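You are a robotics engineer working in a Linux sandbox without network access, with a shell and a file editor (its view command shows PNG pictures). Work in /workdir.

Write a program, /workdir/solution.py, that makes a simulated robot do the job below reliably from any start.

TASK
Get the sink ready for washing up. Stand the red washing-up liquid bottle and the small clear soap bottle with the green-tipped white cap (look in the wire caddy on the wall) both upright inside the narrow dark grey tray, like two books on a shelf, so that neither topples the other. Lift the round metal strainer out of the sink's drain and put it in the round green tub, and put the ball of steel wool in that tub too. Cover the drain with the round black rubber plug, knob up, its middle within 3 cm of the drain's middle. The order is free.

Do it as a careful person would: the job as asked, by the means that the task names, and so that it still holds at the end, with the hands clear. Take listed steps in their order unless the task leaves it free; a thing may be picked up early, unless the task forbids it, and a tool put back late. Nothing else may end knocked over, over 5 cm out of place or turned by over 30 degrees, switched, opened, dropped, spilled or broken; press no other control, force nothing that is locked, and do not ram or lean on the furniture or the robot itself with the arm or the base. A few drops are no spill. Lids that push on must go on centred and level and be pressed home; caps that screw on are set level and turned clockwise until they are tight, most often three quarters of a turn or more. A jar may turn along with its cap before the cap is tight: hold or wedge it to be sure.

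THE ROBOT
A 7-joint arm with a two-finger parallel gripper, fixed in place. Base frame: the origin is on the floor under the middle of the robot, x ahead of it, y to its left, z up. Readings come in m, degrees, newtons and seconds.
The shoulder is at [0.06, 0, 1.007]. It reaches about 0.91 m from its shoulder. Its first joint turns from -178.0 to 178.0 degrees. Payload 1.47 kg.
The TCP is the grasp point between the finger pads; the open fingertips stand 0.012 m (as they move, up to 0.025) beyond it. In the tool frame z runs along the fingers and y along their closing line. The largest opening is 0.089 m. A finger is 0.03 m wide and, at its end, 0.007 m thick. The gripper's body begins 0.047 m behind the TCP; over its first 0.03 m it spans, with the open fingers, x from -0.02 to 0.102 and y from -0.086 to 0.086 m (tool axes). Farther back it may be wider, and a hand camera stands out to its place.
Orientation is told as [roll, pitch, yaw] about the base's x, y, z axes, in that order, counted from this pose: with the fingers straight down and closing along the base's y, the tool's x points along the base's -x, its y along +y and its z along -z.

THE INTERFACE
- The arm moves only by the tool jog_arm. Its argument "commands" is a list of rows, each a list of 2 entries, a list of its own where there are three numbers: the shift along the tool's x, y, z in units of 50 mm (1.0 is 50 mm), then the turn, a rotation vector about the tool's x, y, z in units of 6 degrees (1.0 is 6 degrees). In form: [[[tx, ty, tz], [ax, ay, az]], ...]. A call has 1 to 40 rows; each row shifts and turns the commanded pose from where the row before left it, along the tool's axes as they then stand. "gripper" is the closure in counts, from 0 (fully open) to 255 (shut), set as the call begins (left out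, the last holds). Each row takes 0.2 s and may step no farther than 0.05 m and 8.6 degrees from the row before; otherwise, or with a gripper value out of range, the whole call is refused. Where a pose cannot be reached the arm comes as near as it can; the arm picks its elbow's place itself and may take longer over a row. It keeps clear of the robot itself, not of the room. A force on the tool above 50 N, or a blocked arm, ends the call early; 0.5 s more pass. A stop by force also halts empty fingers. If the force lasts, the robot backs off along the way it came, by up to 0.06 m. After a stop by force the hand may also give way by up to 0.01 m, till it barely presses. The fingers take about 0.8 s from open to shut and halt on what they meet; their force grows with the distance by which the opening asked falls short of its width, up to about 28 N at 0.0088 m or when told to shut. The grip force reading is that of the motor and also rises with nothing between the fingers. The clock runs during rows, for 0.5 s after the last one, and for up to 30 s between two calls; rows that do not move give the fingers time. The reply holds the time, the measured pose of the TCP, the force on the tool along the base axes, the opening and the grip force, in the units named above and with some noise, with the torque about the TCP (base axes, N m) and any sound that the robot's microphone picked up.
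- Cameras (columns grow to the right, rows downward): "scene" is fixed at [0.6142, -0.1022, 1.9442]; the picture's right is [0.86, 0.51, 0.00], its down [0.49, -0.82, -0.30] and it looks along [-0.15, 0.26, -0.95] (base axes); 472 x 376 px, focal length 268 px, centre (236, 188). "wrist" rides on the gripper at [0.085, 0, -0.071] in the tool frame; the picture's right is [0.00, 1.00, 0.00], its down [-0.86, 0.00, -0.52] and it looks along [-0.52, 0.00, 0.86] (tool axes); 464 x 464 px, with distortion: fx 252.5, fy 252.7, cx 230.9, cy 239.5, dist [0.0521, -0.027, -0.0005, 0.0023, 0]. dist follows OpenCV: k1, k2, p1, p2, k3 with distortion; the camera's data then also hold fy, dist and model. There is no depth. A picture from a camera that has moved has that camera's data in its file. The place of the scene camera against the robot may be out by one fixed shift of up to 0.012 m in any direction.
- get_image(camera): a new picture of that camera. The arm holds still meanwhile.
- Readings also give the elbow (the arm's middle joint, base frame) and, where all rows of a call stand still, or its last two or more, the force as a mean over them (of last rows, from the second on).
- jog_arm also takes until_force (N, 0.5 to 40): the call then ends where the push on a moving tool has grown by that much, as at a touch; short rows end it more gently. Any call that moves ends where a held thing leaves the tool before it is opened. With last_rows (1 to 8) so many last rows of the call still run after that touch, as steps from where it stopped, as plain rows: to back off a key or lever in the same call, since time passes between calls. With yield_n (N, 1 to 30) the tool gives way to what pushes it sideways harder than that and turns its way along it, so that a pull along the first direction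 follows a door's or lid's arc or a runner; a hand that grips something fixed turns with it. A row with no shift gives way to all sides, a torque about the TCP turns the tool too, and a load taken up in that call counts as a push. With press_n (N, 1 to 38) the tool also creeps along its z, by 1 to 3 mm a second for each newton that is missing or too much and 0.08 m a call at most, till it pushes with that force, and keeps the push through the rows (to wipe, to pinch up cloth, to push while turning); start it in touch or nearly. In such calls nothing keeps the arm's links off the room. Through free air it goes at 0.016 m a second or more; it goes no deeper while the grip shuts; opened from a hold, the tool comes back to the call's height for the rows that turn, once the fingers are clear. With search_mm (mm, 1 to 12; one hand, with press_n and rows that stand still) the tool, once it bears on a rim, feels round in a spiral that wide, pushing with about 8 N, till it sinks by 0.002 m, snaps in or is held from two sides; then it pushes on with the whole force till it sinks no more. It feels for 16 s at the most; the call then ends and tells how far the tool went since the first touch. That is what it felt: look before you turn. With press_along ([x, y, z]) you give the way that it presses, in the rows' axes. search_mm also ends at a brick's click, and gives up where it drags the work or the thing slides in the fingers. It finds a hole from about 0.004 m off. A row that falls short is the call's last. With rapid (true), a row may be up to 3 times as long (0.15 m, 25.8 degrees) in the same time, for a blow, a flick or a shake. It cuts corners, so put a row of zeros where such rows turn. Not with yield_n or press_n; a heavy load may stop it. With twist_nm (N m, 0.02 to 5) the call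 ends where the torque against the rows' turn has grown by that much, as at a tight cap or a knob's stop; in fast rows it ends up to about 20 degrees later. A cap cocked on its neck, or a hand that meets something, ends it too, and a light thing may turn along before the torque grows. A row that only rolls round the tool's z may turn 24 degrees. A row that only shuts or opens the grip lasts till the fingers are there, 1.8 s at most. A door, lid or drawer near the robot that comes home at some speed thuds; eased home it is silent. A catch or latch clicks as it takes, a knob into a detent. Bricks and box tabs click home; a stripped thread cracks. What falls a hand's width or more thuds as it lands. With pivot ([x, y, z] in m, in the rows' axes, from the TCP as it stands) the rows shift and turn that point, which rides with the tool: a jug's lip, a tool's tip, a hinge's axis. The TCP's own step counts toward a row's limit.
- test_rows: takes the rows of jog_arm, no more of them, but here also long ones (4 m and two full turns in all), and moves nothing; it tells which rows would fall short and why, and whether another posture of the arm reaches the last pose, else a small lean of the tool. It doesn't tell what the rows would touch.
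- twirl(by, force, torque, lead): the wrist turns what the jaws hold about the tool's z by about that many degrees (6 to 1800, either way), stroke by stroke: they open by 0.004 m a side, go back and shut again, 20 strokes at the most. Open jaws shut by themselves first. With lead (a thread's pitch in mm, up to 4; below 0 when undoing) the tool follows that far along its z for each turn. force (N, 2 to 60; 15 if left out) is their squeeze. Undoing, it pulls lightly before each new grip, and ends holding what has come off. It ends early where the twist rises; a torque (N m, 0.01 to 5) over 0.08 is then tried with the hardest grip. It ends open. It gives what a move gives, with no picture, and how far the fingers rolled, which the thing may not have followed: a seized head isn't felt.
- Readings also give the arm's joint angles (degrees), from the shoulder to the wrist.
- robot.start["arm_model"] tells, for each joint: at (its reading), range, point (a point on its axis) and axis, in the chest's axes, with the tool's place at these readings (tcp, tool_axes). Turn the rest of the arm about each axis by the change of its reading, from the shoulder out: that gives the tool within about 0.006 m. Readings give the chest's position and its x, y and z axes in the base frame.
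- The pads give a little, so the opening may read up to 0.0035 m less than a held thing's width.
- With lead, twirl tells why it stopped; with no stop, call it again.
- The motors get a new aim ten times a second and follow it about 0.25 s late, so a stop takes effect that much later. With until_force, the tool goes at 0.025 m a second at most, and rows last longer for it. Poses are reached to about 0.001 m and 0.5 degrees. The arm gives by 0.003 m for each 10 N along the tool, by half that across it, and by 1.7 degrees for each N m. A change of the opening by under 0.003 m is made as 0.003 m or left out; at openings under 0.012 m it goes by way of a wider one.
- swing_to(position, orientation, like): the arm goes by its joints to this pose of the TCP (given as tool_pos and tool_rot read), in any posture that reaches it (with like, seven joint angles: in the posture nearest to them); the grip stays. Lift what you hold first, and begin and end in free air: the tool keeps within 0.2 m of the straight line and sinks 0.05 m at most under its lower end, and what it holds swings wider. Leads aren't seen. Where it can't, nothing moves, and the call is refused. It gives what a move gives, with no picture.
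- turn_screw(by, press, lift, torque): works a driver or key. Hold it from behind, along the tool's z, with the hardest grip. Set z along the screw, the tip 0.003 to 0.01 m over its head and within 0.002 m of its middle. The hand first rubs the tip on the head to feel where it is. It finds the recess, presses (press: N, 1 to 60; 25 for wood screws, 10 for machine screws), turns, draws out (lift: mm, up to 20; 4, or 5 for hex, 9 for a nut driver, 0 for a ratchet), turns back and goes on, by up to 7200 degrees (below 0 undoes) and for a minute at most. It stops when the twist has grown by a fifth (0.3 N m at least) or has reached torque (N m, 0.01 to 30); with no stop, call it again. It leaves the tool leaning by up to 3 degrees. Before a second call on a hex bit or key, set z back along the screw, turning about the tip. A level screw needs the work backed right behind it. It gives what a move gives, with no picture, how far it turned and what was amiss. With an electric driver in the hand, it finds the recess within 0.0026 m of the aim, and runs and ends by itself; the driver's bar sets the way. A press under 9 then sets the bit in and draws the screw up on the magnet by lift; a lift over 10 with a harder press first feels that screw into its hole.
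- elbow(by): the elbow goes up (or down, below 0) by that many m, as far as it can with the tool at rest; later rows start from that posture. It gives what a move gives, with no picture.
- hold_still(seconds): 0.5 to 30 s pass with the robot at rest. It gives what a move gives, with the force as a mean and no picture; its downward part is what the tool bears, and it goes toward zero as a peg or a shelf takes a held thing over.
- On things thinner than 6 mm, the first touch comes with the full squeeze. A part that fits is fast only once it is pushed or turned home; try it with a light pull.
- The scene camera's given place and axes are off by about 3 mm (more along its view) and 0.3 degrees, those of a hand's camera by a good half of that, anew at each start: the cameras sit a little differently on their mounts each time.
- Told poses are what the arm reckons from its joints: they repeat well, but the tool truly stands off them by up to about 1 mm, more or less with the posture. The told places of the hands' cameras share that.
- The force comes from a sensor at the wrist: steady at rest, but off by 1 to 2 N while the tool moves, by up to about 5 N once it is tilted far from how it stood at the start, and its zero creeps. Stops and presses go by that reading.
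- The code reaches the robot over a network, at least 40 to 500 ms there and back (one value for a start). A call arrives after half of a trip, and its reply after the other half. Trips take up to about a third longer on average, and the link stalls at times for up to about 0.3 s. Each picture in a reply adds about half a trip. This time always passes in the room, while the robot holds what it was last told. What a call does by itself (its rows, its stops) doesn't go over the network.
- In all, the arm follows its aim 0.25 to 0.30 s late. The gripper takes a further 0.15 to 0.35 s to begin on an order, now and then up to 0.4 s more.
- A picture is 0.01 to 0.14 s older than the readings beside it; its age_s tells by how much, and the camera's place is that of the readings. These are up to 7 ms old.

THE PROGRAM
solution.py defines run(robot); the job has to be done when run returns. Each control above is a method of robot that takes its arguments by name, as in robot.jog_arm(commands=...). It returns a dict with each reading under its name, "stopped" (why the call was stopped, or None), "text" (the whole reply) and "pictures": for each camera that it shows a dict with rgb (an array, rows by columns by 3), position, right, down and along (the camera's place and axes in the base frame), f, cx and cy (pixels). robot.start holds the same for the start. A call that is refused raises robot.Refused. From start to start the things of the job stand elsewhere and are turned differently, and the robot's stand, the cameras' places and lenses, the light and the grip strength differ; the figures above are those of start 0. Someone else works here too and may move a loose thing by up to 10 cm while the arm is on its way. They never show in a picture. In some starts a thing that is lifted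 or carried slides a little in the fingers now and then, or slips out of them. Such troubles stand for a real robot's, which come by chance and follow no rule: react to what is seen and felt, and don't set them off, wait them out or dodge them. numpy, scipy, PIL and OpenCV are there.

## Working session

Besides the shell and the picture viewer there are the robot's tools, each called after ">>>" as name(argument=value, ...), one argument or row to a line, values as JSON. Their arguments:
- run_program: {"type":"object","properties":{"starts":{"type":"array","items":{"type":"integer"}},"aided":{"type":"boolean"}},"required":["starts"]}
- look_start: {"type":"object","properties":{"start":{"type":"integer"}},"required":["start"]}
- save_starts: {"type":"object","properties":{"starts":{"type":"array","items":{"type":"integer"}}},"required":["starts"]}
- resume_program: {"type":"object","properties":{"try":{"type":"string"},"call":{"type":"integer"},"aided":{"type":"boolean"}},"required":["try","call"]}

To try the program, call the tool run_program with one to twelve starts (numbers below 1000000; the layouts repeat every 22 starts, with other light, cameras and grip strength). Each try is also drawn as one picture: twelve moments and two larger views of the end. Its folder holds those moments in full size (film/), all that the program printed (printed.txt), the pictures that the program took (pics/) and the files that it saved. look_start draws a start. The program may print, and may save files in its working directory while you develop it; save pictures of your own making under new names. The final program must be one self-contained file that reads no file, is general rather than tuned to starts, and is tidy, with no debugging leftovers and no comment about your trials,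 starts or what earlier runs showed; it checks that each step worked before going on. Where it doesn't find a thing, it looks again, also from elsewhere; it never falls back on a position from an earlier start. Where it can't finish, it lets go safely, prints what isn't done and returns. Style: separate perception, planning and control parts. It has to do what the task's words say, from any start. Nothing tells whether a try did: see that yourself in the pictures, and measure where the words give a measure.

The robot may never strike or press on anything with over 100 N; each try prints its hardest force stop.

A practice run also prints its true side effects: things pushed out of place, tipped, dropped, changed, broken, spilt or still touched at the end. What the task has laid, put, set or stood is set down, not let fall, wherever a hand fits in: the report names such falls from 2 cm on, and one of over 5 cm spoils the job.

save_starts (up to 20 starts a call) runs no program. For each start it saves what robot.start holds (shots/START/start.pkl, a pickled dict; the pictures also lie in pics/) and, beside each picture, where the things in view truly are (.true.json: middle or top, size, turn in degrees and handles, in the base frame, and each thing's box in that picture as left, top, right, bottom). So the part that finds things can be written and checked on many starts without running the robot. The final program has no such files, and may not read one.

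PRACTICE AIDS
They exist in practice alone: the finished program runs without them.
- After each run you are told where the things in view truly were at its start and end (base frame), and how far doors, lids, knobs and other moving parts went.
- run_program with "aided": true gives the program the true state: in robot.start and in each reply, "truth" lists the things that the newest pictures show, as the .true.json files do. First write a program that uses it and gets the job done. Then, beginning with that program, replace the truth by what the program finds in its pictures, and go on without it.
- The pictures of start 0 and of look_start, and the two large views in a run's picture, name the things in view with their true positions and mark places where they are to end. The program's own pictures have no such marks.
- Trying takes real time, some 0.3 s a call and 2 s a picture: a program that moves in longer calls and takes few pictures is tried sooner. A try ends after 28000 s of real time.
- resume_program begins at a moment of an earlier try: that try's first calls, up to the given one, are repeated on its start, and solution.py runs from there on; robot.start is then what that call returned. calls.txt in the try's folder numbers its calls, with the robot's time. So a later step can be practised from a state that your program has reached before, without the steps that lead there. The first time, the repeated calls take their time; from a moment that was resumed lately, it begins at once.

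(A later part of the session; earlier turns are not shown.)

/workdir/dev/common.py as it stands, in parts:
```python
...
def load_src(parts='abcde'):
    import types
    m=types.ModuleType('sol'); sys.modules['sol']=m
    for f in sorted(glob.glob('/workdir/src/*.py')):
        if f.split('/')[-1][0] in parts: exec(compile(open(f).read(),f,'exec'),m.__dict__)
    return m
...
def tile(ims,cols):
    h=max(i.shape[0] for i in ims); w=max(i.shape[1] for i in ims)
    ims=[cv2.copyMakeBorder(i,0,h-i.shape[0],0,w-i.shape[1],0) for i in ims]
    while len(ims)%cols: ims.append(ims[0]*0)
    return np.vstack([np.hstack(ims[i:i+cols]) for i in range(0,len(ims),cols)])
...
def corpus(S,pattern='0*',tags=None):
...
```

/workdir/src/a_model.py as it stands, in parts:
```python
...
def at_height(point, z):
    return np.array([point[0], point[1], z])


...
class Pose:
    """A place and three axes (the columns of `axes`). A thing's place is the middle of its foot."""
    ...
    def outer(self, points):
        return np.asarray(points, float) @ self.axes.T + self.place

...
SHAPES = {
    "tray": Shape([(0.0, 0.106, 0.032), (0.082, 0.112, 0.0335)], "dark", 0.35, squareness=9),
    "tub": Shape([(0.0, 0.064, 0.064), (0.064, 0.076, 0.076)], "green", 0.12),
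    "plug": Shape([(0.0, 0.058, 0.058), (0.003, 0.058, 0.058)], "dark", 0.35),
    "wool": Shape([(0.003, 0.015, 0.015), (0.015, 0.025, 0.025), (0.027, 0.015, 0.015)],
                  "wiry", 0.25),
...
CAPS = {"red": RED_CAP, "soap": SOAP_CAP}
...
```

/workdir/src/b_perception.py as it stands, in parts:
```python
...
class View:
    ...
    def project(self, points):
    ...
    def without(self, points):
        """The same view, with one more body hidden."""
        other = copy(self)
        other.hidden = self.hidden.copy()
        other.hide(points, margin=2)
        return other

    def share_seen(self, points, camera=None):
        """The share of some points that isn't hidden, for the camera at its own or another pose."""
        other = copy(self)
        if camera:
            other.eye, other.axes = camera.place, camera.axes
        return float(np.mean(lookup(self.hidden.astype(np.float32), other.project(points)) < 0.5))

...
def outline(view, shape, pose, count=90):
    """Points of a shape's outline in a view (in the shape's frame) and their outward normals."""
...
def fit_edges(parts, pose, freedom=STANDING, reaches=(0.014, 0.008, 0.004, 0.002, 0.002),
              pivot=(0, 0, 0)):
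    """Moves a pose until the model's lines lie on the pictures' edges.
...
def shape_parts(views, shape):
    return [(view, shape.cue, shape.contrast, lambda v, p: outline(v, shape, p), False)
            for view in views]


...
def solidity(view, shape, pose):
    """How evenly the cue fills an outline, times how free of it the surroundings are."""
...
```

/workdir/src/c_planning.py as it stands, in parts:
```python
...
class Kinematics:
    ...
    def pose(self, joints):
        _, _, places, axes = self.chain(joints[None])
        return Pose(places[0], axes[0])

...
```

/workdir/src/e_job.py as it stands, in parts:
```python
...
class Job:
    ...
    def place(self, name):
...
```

```bash
cd /workdir && cat src/d_control.py src/e_job.py
```

```text
# ======================================================================================
# Control
# ======================================================================================

class Setback(Exception):
    """A step didn't work; the job takes stock and tries again."""


class Arm:
    """The robot's calls in terms of poses, with its newest readings."""

    FINGERS_DOWN = np.diag([-1.0, 1.0, -1.0])
    STILL = [[0.0, 0.0, 0.0], [0.0, 0.0, 0.0]]
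    MOST_ROWS = 40
    TOUCH = 3.0     # N

    def __init__(self, robot):
        self.robot, self.load = robot, None
        self._read(robot.start)
        wrist = View(robot.start["pictures"]["wrist"])
        self.mount = self.tool.inverse() @ Pose(wrist.eye, wrist.axes)

    def _read(self, reply):
        turn = Rotation.from_euler("xyz", reply["tool_rot"], degrees=True).as_matrix()
        self.tool = Pose(np.array(reply["tool_pos"], float), turn @ self.FINGERS_DOWN)
        self.joints = np.radians(reply["joint angles"])
        self.opening = float(np.clip(reply["grip_width"], 0, FULL_OPENING))
        self.force = np.array(reply["wrist_force"], float)
        self.stopped = reply.get("stopped")

    def _moved(self, reply):
        """Takes in a move's readings; a load that has left the fingers is a setback."""
        self._read(reply)
        if self.load and (not self.holds(self.load.name) or "left" in (self.stopped or "")):
            raise Setback(f"the {self.load.name} slipped")

    def holds(self, name):
        least, most = GRIPS[name].held
        return least <= self.opening <= most

    def look(self, camera="wrist"):
        view = View(self.robot.get_image(camera=camera)["pictures"][camera])
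        if camera == "wrist":
            view.hide_hand(self.tool, self.opening)
        return view

    def swing(self, pose, joints):
        """Goes by the joints to a pose; False if the robot refuses."""
        angles = Rotation.from_matrix(pose.axes @ self.FINGERS_DOWN).as_euler("xyz", degrees=True)
        try:
            reply = self.robot.swing_to(position=pose.place.tolist(), orientation=angles.tolist(),
                                        like=np.degrees(joints).tolist())
        except self.robot.Refused:
            return False
        self._moved(reply)
        if self.stopped:
            raise Setback("the arm was stopped on its way")
        return True

    def slide(self, goal, step=0.02, touch=None):
        """Goes straight to a pose in rows of `step`; False if something stops it on the way."""
        start = self.tool
        count = int(np.ceil(max(np.linalg.norm(goal.place - start.place) / step,
                                turn_between(goal.axes, start.axes) / (4 * DEG), 1)))
        poses = [between(start, goal, k / count) for k in range(count + 1)]
        rows = [[(a.inner(b.place) / 0.05).tolist(),
                 (Rotation.from_matrix(a.axes.T @ b.axes).as_rotvec() / (6 * DEG)).tolist()]
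                for a, b in zip(poses, poses[1:])]
        guard = {} if touch is None else {"until_force": touch}
        for first in range(0, count, self.MOST_ROWS):
            self._moved(self.robot.jog_arm(commands=rows[first:first + self.MOST_ROWS], **guard))
            if self.stopped:
                return False
        return True

    def feel(self, goal, slow=0.012):
        """Goes straight to a pose, slowly over the last stretch; False at a touch on the way."""
        gap = np.linalg.norm(goal.place - self.tool.place)
        if gap > slow + 0.003 and not self.slide(between(self.tool, goal, 1 - slow / gap), 0.004, self.TOUCH):
            return False
        return self.slide(goal, 0.0015, self.TOUCH)

    def set_opening(self, opening):
        closure = int(round(255 * (1 - opening / FULL_OPENING)))
        self._read(self.robot.jog_arm(commands=[self.STILL] * 6, gripper=closure))
# ======================================================================================
# The job
# ======================================================================================

TITLES = {"red": "stand the red bottle in the tray", "soap": "stand the soap bottle in the tray",
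          "wool": "put the steel wool in the tub", "strainer": "put the strainer in the tub",
          "plug": "cover the drain with the plug"}
ORDERS = (("soap", "red", "wool"), ("soap", "wool", "red"), ("wool", "soap", "red"))
HOLDERS = {"soap": "tray", "red": "tray", "wool": "tub", "strainer": "tub", "plug": None}
SURE = {"tray": 0.45, "tub": 0.45, "plug": 0.5, "red": 0.45, "wool": 0.4, "soap": 0.5, "strainer": 0.5}
MOST_TRIES = 5


class Job:
    """Keeps track of where the things are, and moves them one by one."""

    def __init__(self, robot):
        self.arm, self.planner = Arm(robot), Planner(robot.start)
        self.first_view = View(robot.start["pictures"]["scene"])
        self.room, self.things = None, {}
        self.order, self.side = (*ORDERS[0], "strainer", "plug"), 1

    # ---- Getting about

    def obstacles(self):
        return Obstacles(self.room, self.things)

    def balls(self):
        return hand_balls(self.arm.opening, load=self.arm.load)

    def go(self, pose):
        postures = self.planner.route(self.arm.joints, self.arm.tool, pose, self.obstacles(),
                                      self.balls(), self.arm.load)
        if postures is None:
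            raise Setback("there is no free way")
        for joints in postures:
            self.swing(joints)

    def swing(self, joints, splits=2):
        if not self.arm.swing(self.planner.arm.pose(joints), joints):
            if splits == 0:
                raise Setback("the arm refuses the way")
            self.swing((self.arm.joints + joints) / 2, splits - 1)
            self.swing(joints, splits - 1)

    # ---- Looking

    def look(self, checked=None):
        """The wrist camera's view with the load hidden; first the red bottle's hang may be `checked`."""
        view, load = self.arm.look(), self.arm.load
        if checked == "red":
            seen = fit_red(view, self.arm.tool @ load.pose, HANGING)
            if seen.support > 0.5:
                load = self.arm.load = Load(load.name, self.arm.tool.inverse() @ seen.pose)
        if load:
            for shape in (SHAPES[load.name], CAPS.get(load.name)):
                if shape:
                    view.hide((self.arm.tool @ load.pose).outer(shape.points), margin=8)
        return view

    def look_at(self, point, distance=0.26, slant=0.0, turn=0.0):
        pose = self.planner.vantage(point, distance, self.arm.mount, self.obstacles(), self.balls(),
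                                    slant, turn)
        if pose is None:
            raise Setback("there is no place to look from")
        self.go(pose)
        return self.look()

    def around(self, point, reach):
        x, y, _ = self.room.inner(point)
        return x - reach, x + reach, y - reach, y + reach

    def uncluttered(self, view, name):
        """The view without the bottles, which tower over the other things."""
        for other in CAPS:
            if other in self.things and name not in CAPS:
                view = view.without(self.things[other].outer(np.vstack([SHAPES[other].points, CAPS[other].points])))
        return view

    def spot(self, view, name, rectangle, z, expected=None):
        """Looks for a thing within a rectangle, and notes its pose if it is there."""
        sighting = find_thing(self.uncluttered(view, name), name, self.room, rectangle, z, expected)
        if sighting is None or sighting.merit < SURE[name]:
            return False
        pose = sighting.pose
        if name == "soap" and name in self.things:
            pose = Pose(pose.place, self.things[name].axes)
        self.things[name] = pose
        return True

    def refresh(self, view, name):
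        """Looks for a thing where it was last seen, and then further round."""
        pose = self.things[name]
        return (self.spot(view, name, self.around(pose.place, 0.02), pose.place[2], pose)
                or self.spot(view, name, self.around(pose.place, 0.12), pose.place[2]))

    def haunts(self, name):
        """Where a thing may stand: rectangles and their heights, the likeliest first."""
        own = {"soap": [(CADDY, CADDY_Z)], "strainer": [(self.around(self.room.place, 0.02), STRAINER_SEAT_Z)]}
        haunts = own.get(name, [])
        if HOLDERS.get(name) == "tub" and "tub" in self.things:
            haunts.append((self.around(self.things["tub"].place, 0.045), TUB_FLOOR_Z))
        x0, x1, y0, y1 = WORKTOP
        haunts += [((x0, x1, y, y + 0.36), COUNTER_Z) for y in (y1 - 0.36, y0)]
        return haunts + [(BASIN_FLOOR, BASIN_Z)] * (name in HOLDERS)

    def search(self, name):
        """Looks for a thing in every place where it may be, and from several sides."""
        self.things.pop(name, None)
        for (slant, turn), (rectangle, z) in product(((10, 0), (30, 35), (30, -35)), self.haunts(name)):
            x0, x1, y0, y1 = rectangle
            middle = self.room.outer([(x0 + x1) / 2, (y0 + y1) / 2, z + SHAPES[name].height / 2])
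            try:
                view = self.look_at(middle, 0.2 + 0.35 * (x1 - x0), slant * DEG, turn * DEG)
            except Setback:
                continue
            if self.spot(view, name, rectangle, z):
                if name == "soap":
                    self.measure_soap()
                return
        raise Setback(f"the {name} isn't to be seen")

    def measure_soap(self):
        """Tells how the clear bottle is turned, from its faint outline in several views."""
        views = []
        for slant, turn in ((40, -15), (15, 0), (40, 25)):
            views.append(self.look_at(self.things["soap"].place + 0.08 * UP, 0.2, slant * DEG, turn * DEG))
            self.refresh(views[-1], "soap")
        yaws = np.arange(0, 180, 4) * DEG
        place = self.things["soap"].place
        self.things["soap"] = Pose(place, about_z(yaws[np.argmax(soap_yaw_scores(views, place, yaws))]))

    def find_kitchen(self):
        self.room = find_room(self.first_view).pose
        for name in ("tray", "tub", "plug", "red"):
            self.spot(self.first_view, name, WORKTOP, COUNTER_Z)
        drain = at_height(self.room.place, DRAIN_Z)
        view = self.look_at(drain, 0.3)
        drain, clarity = find_rings(view, drain, (0.052, 0.074), 0.04)
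        self.room = Pose(at_height(drain, 0), self.room.axes)
        self.spot(view, "strainer", self.around(drain, 0.01), STRAINER_SEAT_Z)

    def survey(self):
        """One look over the worktop brings up to date what stands there."""
        view = self.look_at(self.room.outer([-0.15, -0.57, COUNTER_Z]), 0.42, 10 * DEG)
        for name in ("red", "tray", "tub", "plug", "wool"):
            if name not in self.things:
                self.spot(view, name, WORKTOP, COUNTER_Z)
            elif not self.is_done(name):
                self.refresh(view, name)

    # ---- Moving things

    def is_done(self, name):
        if name not in HOLDERS or name not in self.things:
            return False
        place = self.things[name].place
        if name == "plug":
            return apart(place, self.room.place) < 0.02
        if HOLDERS[name] not in self.things:
            return False
        x, y, _ = self.things[HOLDERS[name]].inner(place)
        return abs(x) < 0.08 and abs(y) < 0.02 if name in CAPS else np.hypot(x, y) < 0.055

    def goals(self, name):
        return goals_for(name, self.things, self.room, self.side)

    def parking(self, name):
        return parking_goals(name, self.obstacles(), self.things["tray"].yaw)

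    def choose_order(self):
        def cost(order, side):
            things, total = dict(self.things), 0.3 * ORDERS.index(order)
            for name in order:
                goals = goals_for(name, things, self.room, side)
                total += min(self.planner.transfer(name, goals, Obstacles(self.room, things))[0], 20)
                things[name] = goals[0].pose
            return total

        order, self.side = min(product(ORDERS, (1, -1)), key=lambda option: cost(*option))
        self.order = (*order, "strainer", "plug")

    def hover(self, name):
        """Brings the open hand over a thing, till a last look finds it there; gives the grasp."""
        grip = GRIPS[name]
        self.arm.set_opening(grip.opening)
        for _ in range(5):
            before = self.things[name]
            angles = (self.planner.transfer(name, self.goals(name), self.obstacles())[1]
                      or self.planner.transfer(name, self.parking(name), self.obstacles())[1])
            if angles is None:
                raise Setback(f"the {name} can't be reached")
            self.go(approach_pose(name, grasp_pose(grip, before, *angles)))
            if not self.refresh(self.look(), name):
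                self.search(name)
            elif apart(before.place, self.things[name].place) < 0.008:
                return grasp_pose(grip, self.things[name], *angles)
            elif name == "soap":
                self.measure_soap()
        raise Setback(f"the {name} doesn't stay put")

    def pick(self, name):
        grip, arm = GRIPS[name], self.arm
        grasp = self.hover(name)
        arm.slide(approach_pose(name, grasp))
        arm.feel(grasp)
        if np.linalg.norm(arm.tool.place - grasp.place) < 0.005:
            arm.set_opening(0.0)
        if np.linalg.norm(arm.tool.place - grasp.place) > 0.006 or not arm.holds(name):
            arm.set_opening(grip.opening)
            arm.slide(approach_pose(name, grasp))
            raise Setback(f"the fingers missed the {name}")
        thing = self.things.pop(name)
        held = arm.tool.inverse() @ thing
        arm.load = Load(name, Pose(held.place * [1, 0, 1], held.axes))
        if not arm.slide(arm.tool.shifted(grip.lift * UP), 0.006, 8.0):
            raise Setback(f"the {name} is caught")
        if within(self.room.inner(thing.place), CADDY):
            arm.slide(arm.tool.shifted(-0.11 * self.room.axes[:, 0]), 0.015)

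    def placing(self, goals, liked=None):
        load = self.arm.load
        _, goal, tool = self.planner.placings(load.name, [load.pose], goals, self.obstacles(), liked)[0]
        if goal is None:
            raise Setback(f"the {load.name} can't be set down")
        return goal, tool

    def line_up(self, name):
        """Brings the load over its goal, by what the camera shows of both; gives goal and tool pose."""
        arm, holder = self.arm, HOLDERS[name]
        goal, tool = self.placing(self.goals(name))
        for _ in range(5):
            if holder:
                self.go(self.planner.standoff(tool.shifted(goal.rise * UP), self.obstacles(), self.balls()))
                if not self.refresh(self.look(), holder):
                    raise Setback(f"the {holder} isn't where it was")
                goal, tool = self.placing(self.goals(name), tool.axes)
            self.go(tool.shifted(goal.rise * UP))
            view = self.look(name)
            if holder and share_in_view(view, SHAPES[holder], self.things[holder]) > 0.4:
                if not self.refresh(view, holder):
                    continue
            goal, tool = self.placing(self.goals(name), tool.axes)
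            if np.linalg.norm(tool.place + goal.rise * UP - arm.tool.place) < 0.02:
                return goal, tool
        raise Setback(f"the {holder} doesn't stay put")

    def lower(self, goal, tool):
        """Lowers the load till it is borne; False if that is on the way, as on a rim."""
        arm = self.arm
        arm.slide(tool.shifted(goal.rise * UP), 0.01)
        if arm.load.name in CAPS and goal.rise > 0.08 and not arm.feel(tool.shifted(0.066 * UP), 0.022):
            return False
        arm.feel(tool.shifted(-0.004 * UP), 0.016)
        return arm.tool.place[2] - tool.place[2] < 0.035

    def release(self, goal):
        arm, name = self.arm, self.arm.load.name
        pose = arm.tool @ arm.load.pose
        self.things[name] = Pose(at_height(pose.place, goal.pose.place[2]), about_z(pose.yaw))
        arm.load = None
        arm.set_opening(GRIPS[name].release)
        arm.slide(arm.tool.shifted(HOVER * UP), 0.01)
        if not self.refresh(self.look(), name):
            del self.things[name]

    def place(self, name):
        for aside in (0.0, 0.0, 0.004, -0.004):
            goal, tool = self.line_up(name)
            tool = tool.shifted(aside * goal.pose.axes[:, 1])
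            if self.lower(goal, tool):
                return self.release(goal)
            self.arm.slide(tool.shifted(goal.rise * UP), 0.01)
        raise Setback(f"the {name} doesn't go in")

    def park(self):
        goal, tool = self.placing(self.parking(self.arm.load.name))
        self.go(tool.shifted(goal.rise * UP))
        self.lower(goal, tool)
        self.release(goal)

    def recover(self):
        """Frees the hand after a setback."""
        arm = self.arm
        if arm.load and arm.holds(arm.load.name):
            self.park()
        elif arm.load:
            arm.load = None
            arm.look("scene")
            self.look()

    def run(self):
        self.find_kitchen()
        self.search("soap")
        self.survey()
        self.choose_order()
        for name in self.order:
            for _ in range(MOST_TRIES):
                try:
                    for needed in (HOLDERS[name], name):
                        if needed and needed not in self.things:
                            self.search(needed)
                    if self.is_done(name):
                        break
                    self.pick(name)
                    self.place(name)
                except Setback:
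                    self.recover()
            self.survey()


def run(robot):
    Job(robot).run()
```

```bash
cd /workdir && cat dev/hook.py dev/common.py dev/mv.py dev/e2.py dev/t5.py
```

```text
# ---- development hook (not part of the final program)
import pickle as _pickle, time as _time, traceback as _tb
_NAMES={'washing-up liquid bottle':'red','dish soap bottle':'soap','drain strainer':'strainer','small plastic tub':'tub','steel scourer':'wool','sink plug':'plug','storage tray':'tray','plug hole':'drain'}
_D=dict(n=0,truth={},t=0,shots=[],job=None)
_F=open('log.txt','w')
def _log(*a): print('%6.1f'%_D['t'],*a,flush=True,file=_F)
def _truth(r):
    for t in r.get('truth') or []:
        n=_NAMES.get(t['name'])
        if n:
            old=_D['truth'].get(n); c=np.array(t.get('centre',t.get('top')))
            job=_D['job']
            if old is not None and job and not (job.arm.load and job.arm.load.name==n) and np.linalg.norm(c-np.array(old.get('centre',old.get('top'))))>0.004: _log('   TRUTH',n,old.get('centre'),'->',t.get('centre'),'yaw',old.get('yaw'),t.get('yaw'),'tilt',t.get('tilt'))
            _D['truth'][n]=t
def _err(n,pose):
    t=_D['truth'].get(n)
    if not t: return ''
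    c=np.array(t.get('centre',t.get('top'))); h=t['size'][2]/2 if len(t['size'])>2 else 0
    e=(pose.outer([0,0,h])-c)*1000
    return 'err %.1f %.1f %.1f'%tuple(e)+(' yaw %.1f'%np.degrees(wrap(pose.yaw-np.radians(t['yaw']+(90 if n=='drain' else 0)),np.pi)) if n in('red','soap','tray','drain') else '')+(' truetilt %s'%t['tilt'] if t.get('tilt') else '')
class _Robot:
    def __init__(s,r): s.r=r; s.start=r.start; s.Refused=r.Refused; _truth(r.start)
    def __getattr__(s,k):
        f=getattr(s.r,k)
        def call(**kw):
            try: r=f(**kw)
            except s.Refused as e: _log('   REFUSED',k,str(e)[:160]); raise
            _D['t']=r.get('time',_D['t']); _truth(r)
            if k=='get_image':
                job=_D['job']; _D['n']+=1
                tag='/'.join(f.name for f in _tb.extract_stack()[:-1] if not f.name.startswith(('_','<')) and f.name not in('run','look','call','main'))
                _pickle.dump(dict(picture=r['pictures'][kw['camera']],truth=r.get('truth'),tag=tag,tool=(job.arm.tool.place,job.arm.tool.axes),opening=job.arm.opening,room=job.room and (job.room.place,job.room.axes),
                    load=job.arm.load and (job.arm.load.name,job.arm.load.pose.place,job.arm.load.pose.axes),things={k:(p.place,p.axes) for k,p in job.things.items()}),open('v%03d.pkl'%_D['n'],'wb'))
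                _log('  pic',_D['n'],tag)
            elif r.get('stopped') or kw.get('gripper')==255 or 'sound' in r and r['sound']: _log('  ',k,r.get('tool_pos'),'w',r.get('grip_width'),'F',r.get('wrist_force'),r.get('sound',''),(r.get('stopped') or '').replace('the force on the tool changed by as much as was asked; the commanded pose now lies on the row','TOUCH')[:28 if 'as was asked' in (r.get('stopped') or '') else 250])
            return r
        return call
def _wrap(cls,name,after):
    f=getattr(cls,name)
    def _g(self,*a,**k):
        t0=_time.process_time()
        try: r=f(self,*a,**k)
        except Setback as e: _log('SETBACK in',name,e); raise
        after(self,r,a,_time.process_time()-t0); return r
    setattr(cls,name,_g)
_ft=find_thing
def find_thing(view,name,room,rectangle,z,*a):
    s=_ft(view,name,room,rectangle,z,*a)
    _log('    find',name,'%.2f'%(rectangle[1]-rectangle[0]),'none' if s is None else 'sup %.2f vis %.2f %s'%(s.support,s.visible,_err(name,s.pose)))
    return s
_wrap(Job,'find_kitchen',lambda j,r,a,t:_log('room',_err('drain',j.room.shifted(DRAIN_Z*UP))))
_wrap(Job,'measure_soap',lambda j,r,a,t:_log('soap',_err('soap',j.things['soap'])))
_wrap(Job,'choose_order',lambda j,r,a,t:_log('order',j.order,j.side,'cpu %.1f'%t))
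_wrap(Job,'pick',lambda j,r,a,t:_log('picked',a[0],'cpu %.1f'%t))
_wrap(Job,'place',lambda j,r,a,t:_log('placed',a[0],'cpu %.1f'%t))
_wrap(Job,'line_up',lambda j,r,a,t:_log('lined',a[0],'az %.0f lean %.0f'%(np.degrees(facing(r[1].axes)-j.room.yaw),np.degrees(np.arccos(-r[1].axes[2,2]))),'held',_err(a[0],j.arm.tool@j.arm.load.pose),'tilt %.1f'%np.degrees((j.arm.tool@j.arm.load.pose).tilt)))
_wrap(Job,'lower',lambda j,r,a,t:_log('lowered',r,'%.1f mm'%(1000*(j.arm.tool.place[2]-a[1].place[2]))))
_wrap(Job,'search',lambda j,r,a,t:_log('searched',a[0]))
_wrap(Job,'park',lambda j,r,a,t:_log('PARKED'))
def run(robot):
    job=Job(_Robot(robot)); _D['job']=job
    try: job.run()
    except Exception: _log('EXC',_tb.format_exc()[-700:]); print('EXC',_tb.format_exc()[-120:])
    _log('END cpu %.0f'%_time.process_time())
import sys,glob,pickle,json,time
import numpy as np, cv2
np.set_printoptions(suppress=True,precision=4,linewidth=160)
def load_src(parts='abcde'):
    import types
    m=types.ModuleType('sol'); sys.modules['sol']=m
    for f in sorted(glob.glob('/workdir/src/*.py')):
        if f.split('/')[-1][0] in parts: exec(compile(open(f).read(),f,'exec'),m.__dict__)
    return m
NAMES={'washing-up liquid bottle':'red','dish soap bottle':'soap','drain strainer':'strainer','small plastic tub':'tub','steel scourer':'wool','sink plug':'plug','door tray':'tray','plug hole':'drain'}
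def truth_of(S,things):
    out={}
    for t in things:
        if t['name'] in NAMES:
            n=NAMES[t['name']]; c=t.get('centre',t.get('top')); z=t['foot_top_z'][0] if 'foot_top_z' in t else (0.82 if n=='tray' else 0)
            out[n]=S.Pose.level(c[0],c[1],z,np.radians(t['yaw']+(90 if n=='drain' else 0)))
    return out
def start(S,s):
    d=pickle.load(open(f'/workdir/shots/{s}/start.pkl','rb'))
    return d,truth_of(S,json.load(open(f'/workdir/shots/{s}/pics/000_scene.true.json'))['things'])
def tile(ims,cols):
    h=max(i.shape[0] for i in ims); w=max(i.shape[1] for i in ims)
    ims=[cv2.copyMakeBorder(i,0,h-i.shape[0],0,w-i.shape[1],0) for i in ims]
    while len(ims)%cols: ims.append(ims[0]*0)
    return np.vstack([np.hstack(ims[i:i+cols]) for i in range(0,len(ims),cols)])
def shot(S,run,n):
    d=glob.glob('/workdir/runs/%s*'%run)[0]
    r=pickle.load(open(f'{d}/v{n:03d}.pkl','rb')) if isinstance(n,int) else pickle.load(open(n,'rb'))
    return unpack(S,r)
def unpack(S,r):
    r['tool']=S.Pose(*r['tool']); r['room']=r['room'] and S.Pose(*r['room']); r['things']={k:S.Pose(*p) for k,p in r['things'].items()}
    r['load']=r['load'] and S.Load(r['load'][0],S.Pose(*r['load'][1:3]))
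    v=S.View(r['picture'])
    if 'dist' in r['picture']: v.hide_hand(r['tool'],r['opening'])
    r['view']=v
    r['T']=truth_of(S,r['truth'] or [])
    return r
def corpus(S,pattern='0*',tags=None):
    for f in sorted(glob.glob('/workdir/runs/%s/v*.pkl'%pattern)):
        r=pickle.load(open(f,'rb'))
        if not r['truth'] or 'dist' not in r['picture'] or (tags and not any(t in r['tag'] for t in tags)): continue
        r=unpack(S,r); r['id']=f.split('/')[-2].replace('_start','_')+':'+f[-7:-4]
        if r['load']:
            for sh in (S.SHAPES[r['load'].name],S.CAPS.get(r['load'].name)):
                if sh: r['view'].hide((r['tool']@r['load'].pose).outer(sh.points),margin=8)
        r['tilt']={NAMES[t['name']]:t.get('tilt',0) for t in r['truth'] if t['name'] in NAMES}
        yield r
import pickle,sys,cv2,numpy as np,glob
# usage: mv.py run cols scale numbers...
d=glob.glob('/workdir/runs/%s*'%sys.argv[1])[0]; cols,sc=int(sys.argv[2]),float(sys.argv[3])
ns=[]
for a in sys.argv[4:]:
    if '-' in a: x,y=a.split('-'); ns+=range(int(x),int(y)+1)
    else: ns.append(int(a))
ims=[]
for n in ns:
    try: r=pickle.load(open(f'{d}/v{n:03d}.pkl','rb'))
    except FileNotFoundError: continue
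    im=np.zeros((464,472,3),np.uint8); a=r['picture']['rgb'][:,:,::-1]; im[:a.shape[0],:a.shape[1]]=a
    im=cv2.resize(im,None,fx=sc,fy=sc,interpolation=cv2.INTER_CUBIC if sc>1 else cv2.INTER_AREA); cv2.putText(im,'%d %s'%(n,r['tag'][-28:]),(5,16),0,0.5,(0,255,255),1); ims.append(im)
while len(ims)%cols: ims.append(ims[0]*0)
cv2.imwrite('/workdir/view/a.png',np.vstack([np.hstack(ims[i:i+cols]) for i in range(0,len(ims),cols)]))
from common import *
import collections
S=load_src('abc')
names=sys.argv[2].split(',')
res=collections.defaultdict(list); rng=np.random.default_rng(0)
for r in corpus(S,sys.argv[1]):
    T=r['T']; room=r['room']
    for n in names:
        if n not in T or (r['load'] and r['load'].name==n) or r['tilt'].get(n,0)>3: continue
        v=r['view']; t=T[n]; sh=S.SHAPES[n]
        if n=='tray': t=S.Pose(S.at_height(t.place,0.82),t.axes)
        for o in S.CAPS:
            if o in T and n not in S.CAPS and not (r['load'] and r['load'].name==o): v=v.without(T[o].outer(np.vstack([S.SHAPES[o].points,S.CAPS[o].points])))
        way=t.place+[0,0,sh.height]-v.eye
        pts=t.outer(S.SOAP_TIP.points if n=='soap' else sh.rings[-1])
        if v.share_seen(pts)<0.45 or np.linalg.norm(way)>0.55 or -way[2]<0.7*np.linalg.norm(way): continue
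        z=t.place[2]; where='counter' if abs(z-0.82)<0.002 else 'z%.2f'%z
        if n=='wool' and where!='counter':
            if 'strainer' in T and T['strainer'].place[2]>0.8 and not r['load']: continue
            z=S.TUB_FLOOR_Z
        if n=='plug' and z<0.7: z=S.DRAIN_Z
        g=S.Pose(S.at_height(t.place+rng.normal(0,0.003,3),z),S.about_z(t.yaw+rng.normal(0,0.03))); x,y,_=room.inner(g.place)
        s=S.find_thing(v,n,room,(x-.02,x+.02,y-.02,y+.02),z,g)
        tag=r['tag'].split('/'); tag=tag[-2] if tag[-1]=='look_at' else tag[-1]
        res[n,where,tag].append((s.merit if s else 0,S.apart(s.pose.place,t.place)*1000 if s else 99,abs(np.degrees(S.wrap(s.pose.yaw-t.yaw,np.pi))) if s and n in('red','tray') else 0,r['id']))
for k in sorted(res):
    a=sorted(res[k]); e=sorted(a,key=lambda x:-x[1])
    print(*k,len(a),'| merit med %.2f low'%a[len(a)//2][0],' '.join('%.2f(%s)'%(x[0],x[3]) for x in a[:2]),'| err med %.1f hi'%e[len(e)//2][1],' '.join('%.1f(%s m%.2f)'%(x[1],x[3],x[0]) for x in e[:2]),'| yaw %.1f'%max(x[2] for x in a))
from common import *
S=load_src('abc')
for s in range(22):
    d,T=start(S,s); room=T.pop('drain'); P=S.Planner(d); t0=time.time()
    for side,order in ((1,'soap red wool'),(-1,'soap red wool'),(1,'wool soap red')):
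        th=dict(T); line='%2d side %2d'%(s,side)
        for n in order.split()+['strainer','plug']:
            g=S.goals_for(n,th,room,side); c,a=P.transfer(n,g,S.Obstacles(room,th))
            line+=' | %s %5.2f'%(n[:4],c)+(' az%4.0f l%2.0f'%(np.degrees(a[0]-room.yaw),np.degrees(a[1])) if a else ' '*11)
            th[n]=g[0].pose
        print(line[:118])
```

```bash
cd /workdir && ls runs/008_start0 | head -80 | tr '\n' ' '; ls pics | head; cat runs/008_start0/printed.txt | head -20; grep -v "find \|TOUCH\|jog_arm.*  $" runs/008_start0/log.txt | cut -c1-150
```

```text
calls.txt film film.png log.txt pics printed.txt solution.py v001.pkl v002.pkl v003.pkl v004.pkl v005.pkl v006.pkl v007.pkl v008.pkl v009.pkl v010.pkl v011.pkl v012.pkl v013.pkl v014.pkl v015.pkl v016.pkl v017.pkl v018.pkl v019.pkl v020.pkl v021.pkl v022.pkl v023.pkl v024.pkl v025.pkl v026.pkl v027.pkl v028.pkl v029.pkl v030.pkl v031.pkl v032.pkl v033.pkl v034.pkl v035.pkl v036.pkl v037.pkl v038.pkl v039.pkl v040.pkl v041.pkl v042.pkl v043.pkl v044.pkl v045.pkl v046.pkl v047.pkl v048.pkl v049.pkl v050.pkl v051.pkl v052.pkl v053.pkl v054.pkl v055.pkl v056.pkl v057.pkl v058.pkl v059.pkl v060.pkl v061.pkl v062.pkl v063.pkl v064.pkl    7.0   pic 1 find_kitchen/look_at
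   7.0 room err -2.9 0.9 0.0 yaw 0.1
   8.6   pic 2 search/look_at
   9.9   pic 3 search/measure_soap/look_at
  11.8   pic 4 search/measure_soap/look_at
  13.6   pic 5 search/measure_soap/look_at
  13.6 soap err -2.4 3.2 -0.5 yaw -4.0
  13.6 searched soap
  18.0   pic 6 survey/look_at
  18.0 order ('soap', 'wool', 'red', 'strainer', 'plug') -1 cpu 3.8
  29.7   pic 7 pick/hover
  45.0 picked soap cpu 0.3
  51.6   pic 8 place/line_up
  52.9   pic 9 place/line_up
  52.9 lined soap az -109 lean 48 held err 2.5 -1.0 -0.8 yaw -3.7 truetilt 1 tilt 0.1
  64.9 lowered True -0.1 mm
  69.5   pic 10 place/release
  69.5 placed soap cpu 0.5
  72.5   pic 11 survey/look_at
  77.3   pic 12 pick/hover
  89.9 picked wool cpu 0.4
  92.8   pic 13 place/line_up
  94.5   pic 14 place/line_up
  94.5 lined wool az -59 lean 17 held err 1.4 0.9 -0.2 truetilt 8 tilt 8.0
 101.5 lowered True 2.5 mm
 105.9   pic 15 place/release
 105.9 placed wool cpu 0.3
 108.4   pic 16 survey/look_at
 112.4   pic 17 pick/hover
 123.4 picked red cpu 0.4
 125.9   pic 18 place/line_up
 128.0   pic 19 place/line_up
 128.0 lined red az -7 lean 24 held err 0.0 3.3 -1.7 yaw -1.7 tilt 0.7
 140.9 lowered True -1.3 mm
 145.5   pic 20 place/release
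 145.5 placed red cpu 0.5
 147.3   pic 21 survey/look_at
 153.6   pic 22 pick/hover
 166.1 picked strainer cpu 0.4
 173.2   pic 23 place/line_up
 173.2 SETBACK in line_up the tub isn't where it was
 173.2 SETBACK in place the tub isn't where it was
 182.6 lowered True -0.5 mm
 187.0   pic 24 recover/park/release
 187.0 PARKED
 190.4   pic 25 pick/hover
 203.3 picked strainer cpu 0.3
 204.8   pic 26 place/line_up
 206.3   pic 27 place/line_up
 206.3 lined strainer az -59 lean 15 held err -0.6 1.0 -0.5 tilt 0.2
 210.9 lowered True 27.6 mm
 213.2    TRUTH strainer [0.763, -0.18, 0.866] -> [0.759, -0.178, 0.851] yaw -118.0 -114.0 tilt 33
 215.4   pic 28 place/release
 215.4 placed strainer cpu 0.5
 220.4   pic 29 search/look_at
 220.4 searched strainer
 224.7   pic 30 pick/hover
 226.7   pic 31 pick/hover/search/look_at
 226.7 searched strainer
 228.6   pic 32 pick/hover
 230.7   pic 33 pick/hover/search/look_at
 230.7 searched strainer
 232.8   pic 34 pick/hover
 234.8   pic 35 pick/hover/search/look_at
 234.8 searched strainer
 236.8   pic 36 pick/hover
 238.7   pic 37 pick/hover/search/look_at
 238.7 searched strainer
 240.7   pic 38 pick/hover
 242.8   pic 39 pick/hover/search/look_at
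 242.8 searched strainer
 242.8 SETBACK in pick the strainer doesn't stay put
 246.6   pic 40 pick/hover
 248.6   pic 41 pick/hover/search/look_at
 248.6 searched strainer
 250.6   pic 42 pick/hover
 252.5   pic 43 pick/hover/search/look_at
 252.5 searched strainer
 254.5   pic 44 pick/hover
 256.5   pic 45 pick/hover/search/look_at
 256.5 searched strainer
 258.4   pic 46 pick/hover
 260.4   pic 47 pick/hover/search/look_at
 260.4 searched strainer
 262.4   pic 48 pick/hover
 264.4   pic 49 pick/hover/search/look_at
 264.4 searched strainer
 264.4 SETBACK in pick the strainer doesn't stay put
 268.1   pic 50 pick/hover
 270.1   pic 51 pick/hover/search/look_at
 270.1 searched strainer
 272.1   pic 52 pick/hover
 274.2   pic 53 pick/hover/search/look_at
 274.2 searched strainer
 276.1   pic 54 pick/hover
 278.3   pic 55 pick/hover/search/look_at
 278.3 searched strainer
 280.4   pic 56 pick/hover
 282.4   pic 57 pick/hover/search/look_at
 282.4 searched strainer
 284.3   pic 58 pick/hover
 286.3   pic 59 pick/hover/search/look_at
 286.3 searched strainer
 286.3 SETBACK in pick the strainer doesn't stay put
 291.2   pic 60 survey/look_at
 295.7   pic 61 pick/hover
 307.4 picked plug cpu 0.2
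 312.8   pic 62 place/line_up
 312.8 lined plug az 9 lean 8 held err -2.0 -0.7 0.1 tilt 0.2
 318.9 lowered True -1.2 mm
 323.4   pic 63 place/release
 323.4 placed plug cpu 0.3
 327.7   pic 64 survey/look_at
 327.7 END cpu 21
```

View /workdir/runs/008_start0/film.png

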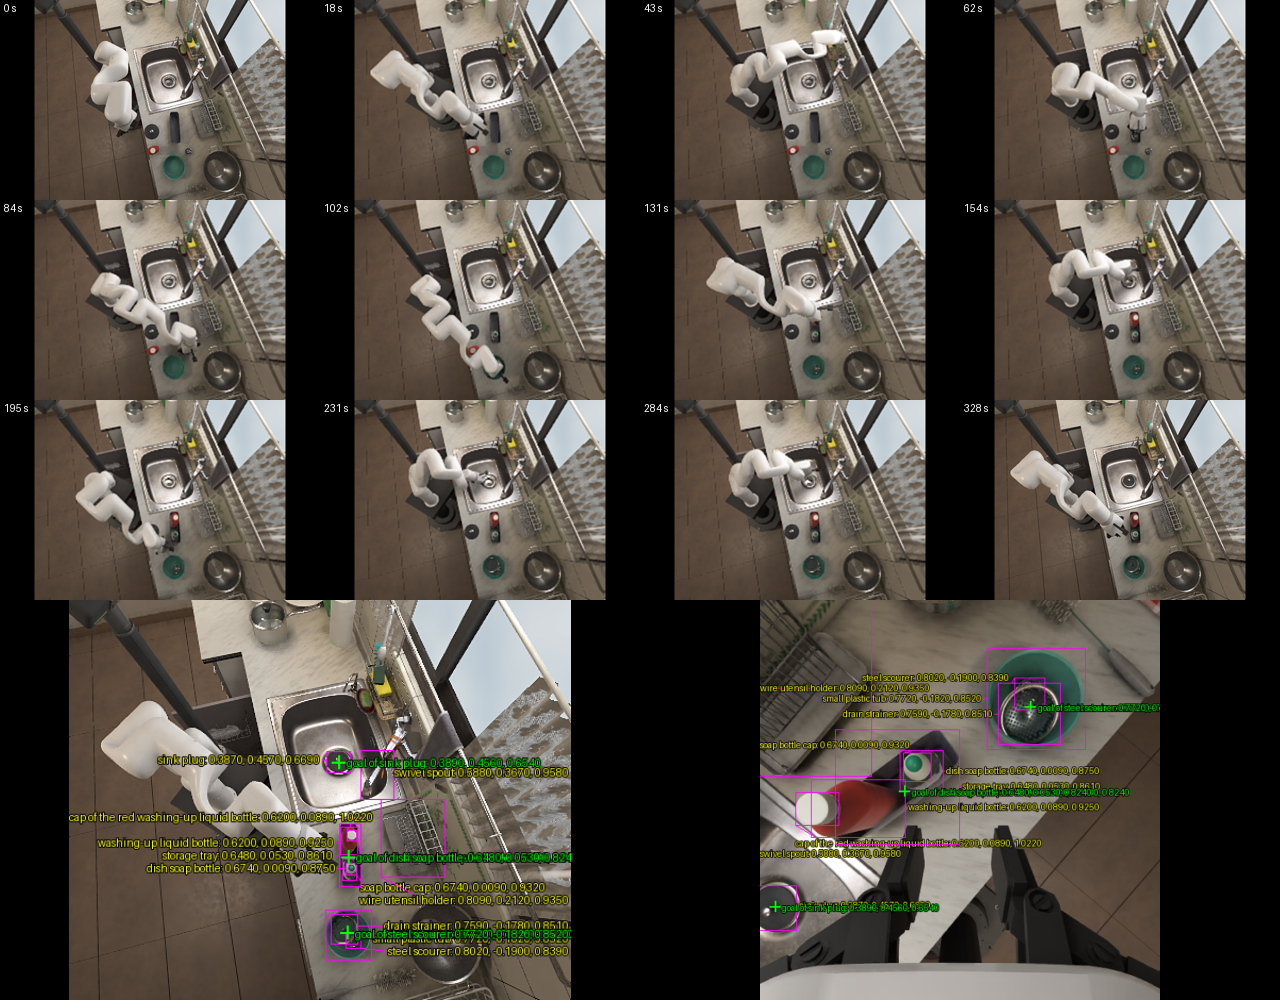

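```bash
cd /workdir && python3 dev/mv.py 008_start0 4 0.8 6 8 9 12 13 14 15 18 19 20 23 26 27 28 63 64
```

```text
(no output)
```

View /workdir/view/a.png

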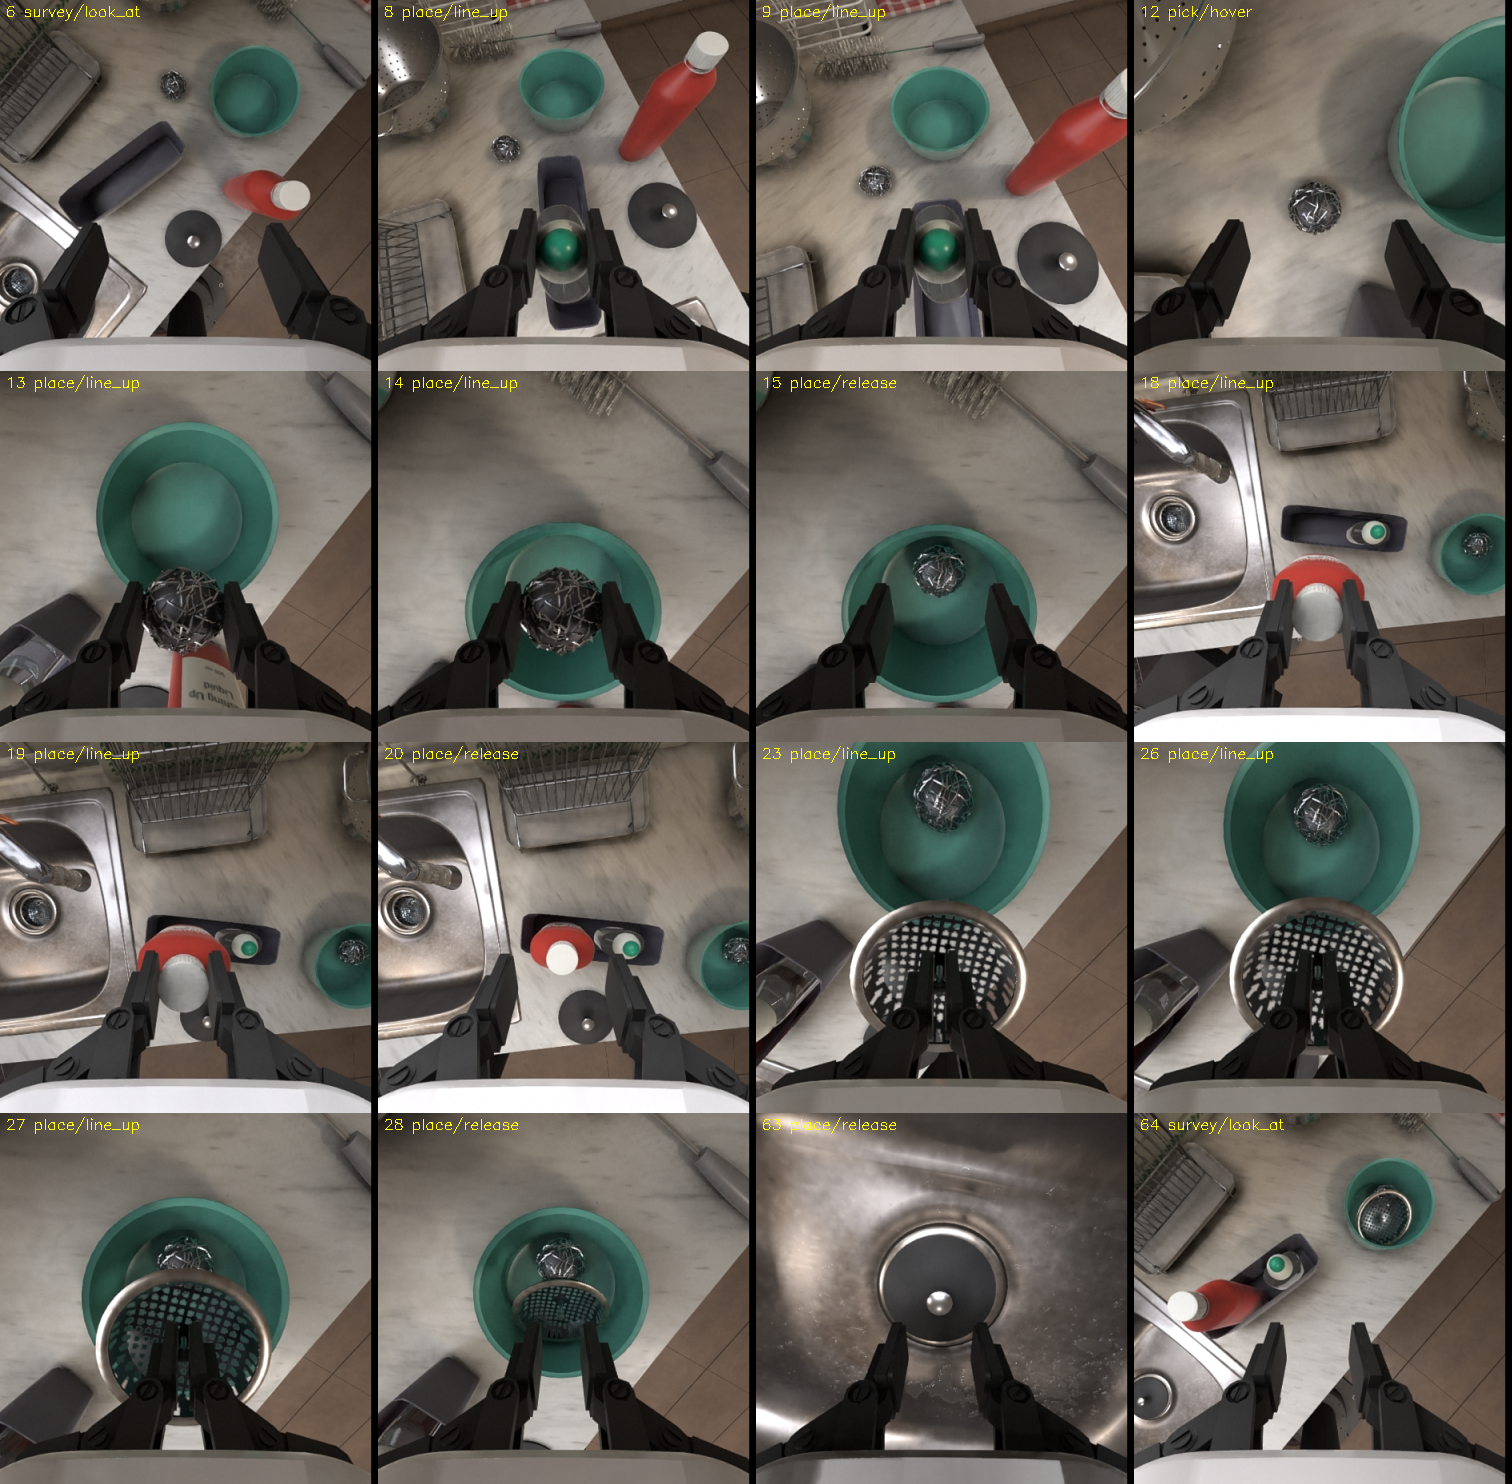

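```bash
cd /workdir/dev && cat > e3.py <<'E'
from common import *
S=load_src('abc')
rows=[]
name=sys.argv[2]
for r in corpus(S,sys.argv[1],sys.argv[3].split(',')):
    T=r['T']; v=r['view']
    if name not in T: continue
    t=T[name]; sh=S.SHAPES[name]
    if name=='tray': t=S.Pose(S.at_height(t.place,0.82),t.axes)
    if name=='plug':
        if t.place[2]>0.7: continue
        t=S.Pose(S.at_height(t.place,S.DRAIN_Z))
    for o in S.CAPS:
        if o in T and not (r['load'] and r['load'].name==o): v=v.without(T[o].outer(np.vstack([S.SHAPES[o].points,S.CAPS[o].points])))
    if v.share_seen(t.outer(sh.rings[-1]))<0.45: continue
    s=S.fit_edges(S.shape_parts([v],sh),t); so=S.solidity(v,sh,s.pose)
    im=np.clip(v.rgb[:,:,::-1],0,255).astype(np.uint8); k=2; im=cv2.resize(im,None,fx=k,fy=k,interpolation=cv2.INTER_CUBIC)
    p,_=S.outline(v,sh,s.pose); px=v.project(s.pose.outer(p))*k+0.5
    for q in px: cv2.circle(im,tuple(np.round(q).astype(int)),1,(0,255,255),-1)
    c=np.clip(px.mean(0).astype(int),150,464*k-150); im=im[c[1]-150:c[1]+150,c[0]-150:c[0]+150].copy()
    cv2.putText(im,'%s s%.2f v%.2f so%.2f'%(r['id'],s.support,s.visible,so),(3,14),0,0.45,(0,255,255),1)
    rows.append((s.merit*so**0.7,im))
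rows.sort(key=lambda x:x[0]); print(len(rows))
cv2.imwrite('/workdir/view/a.png',tile([r[1] for r in rows[:15]],5))
E
python3 e3.py '008*' tray survey,search
```

```text
48
```

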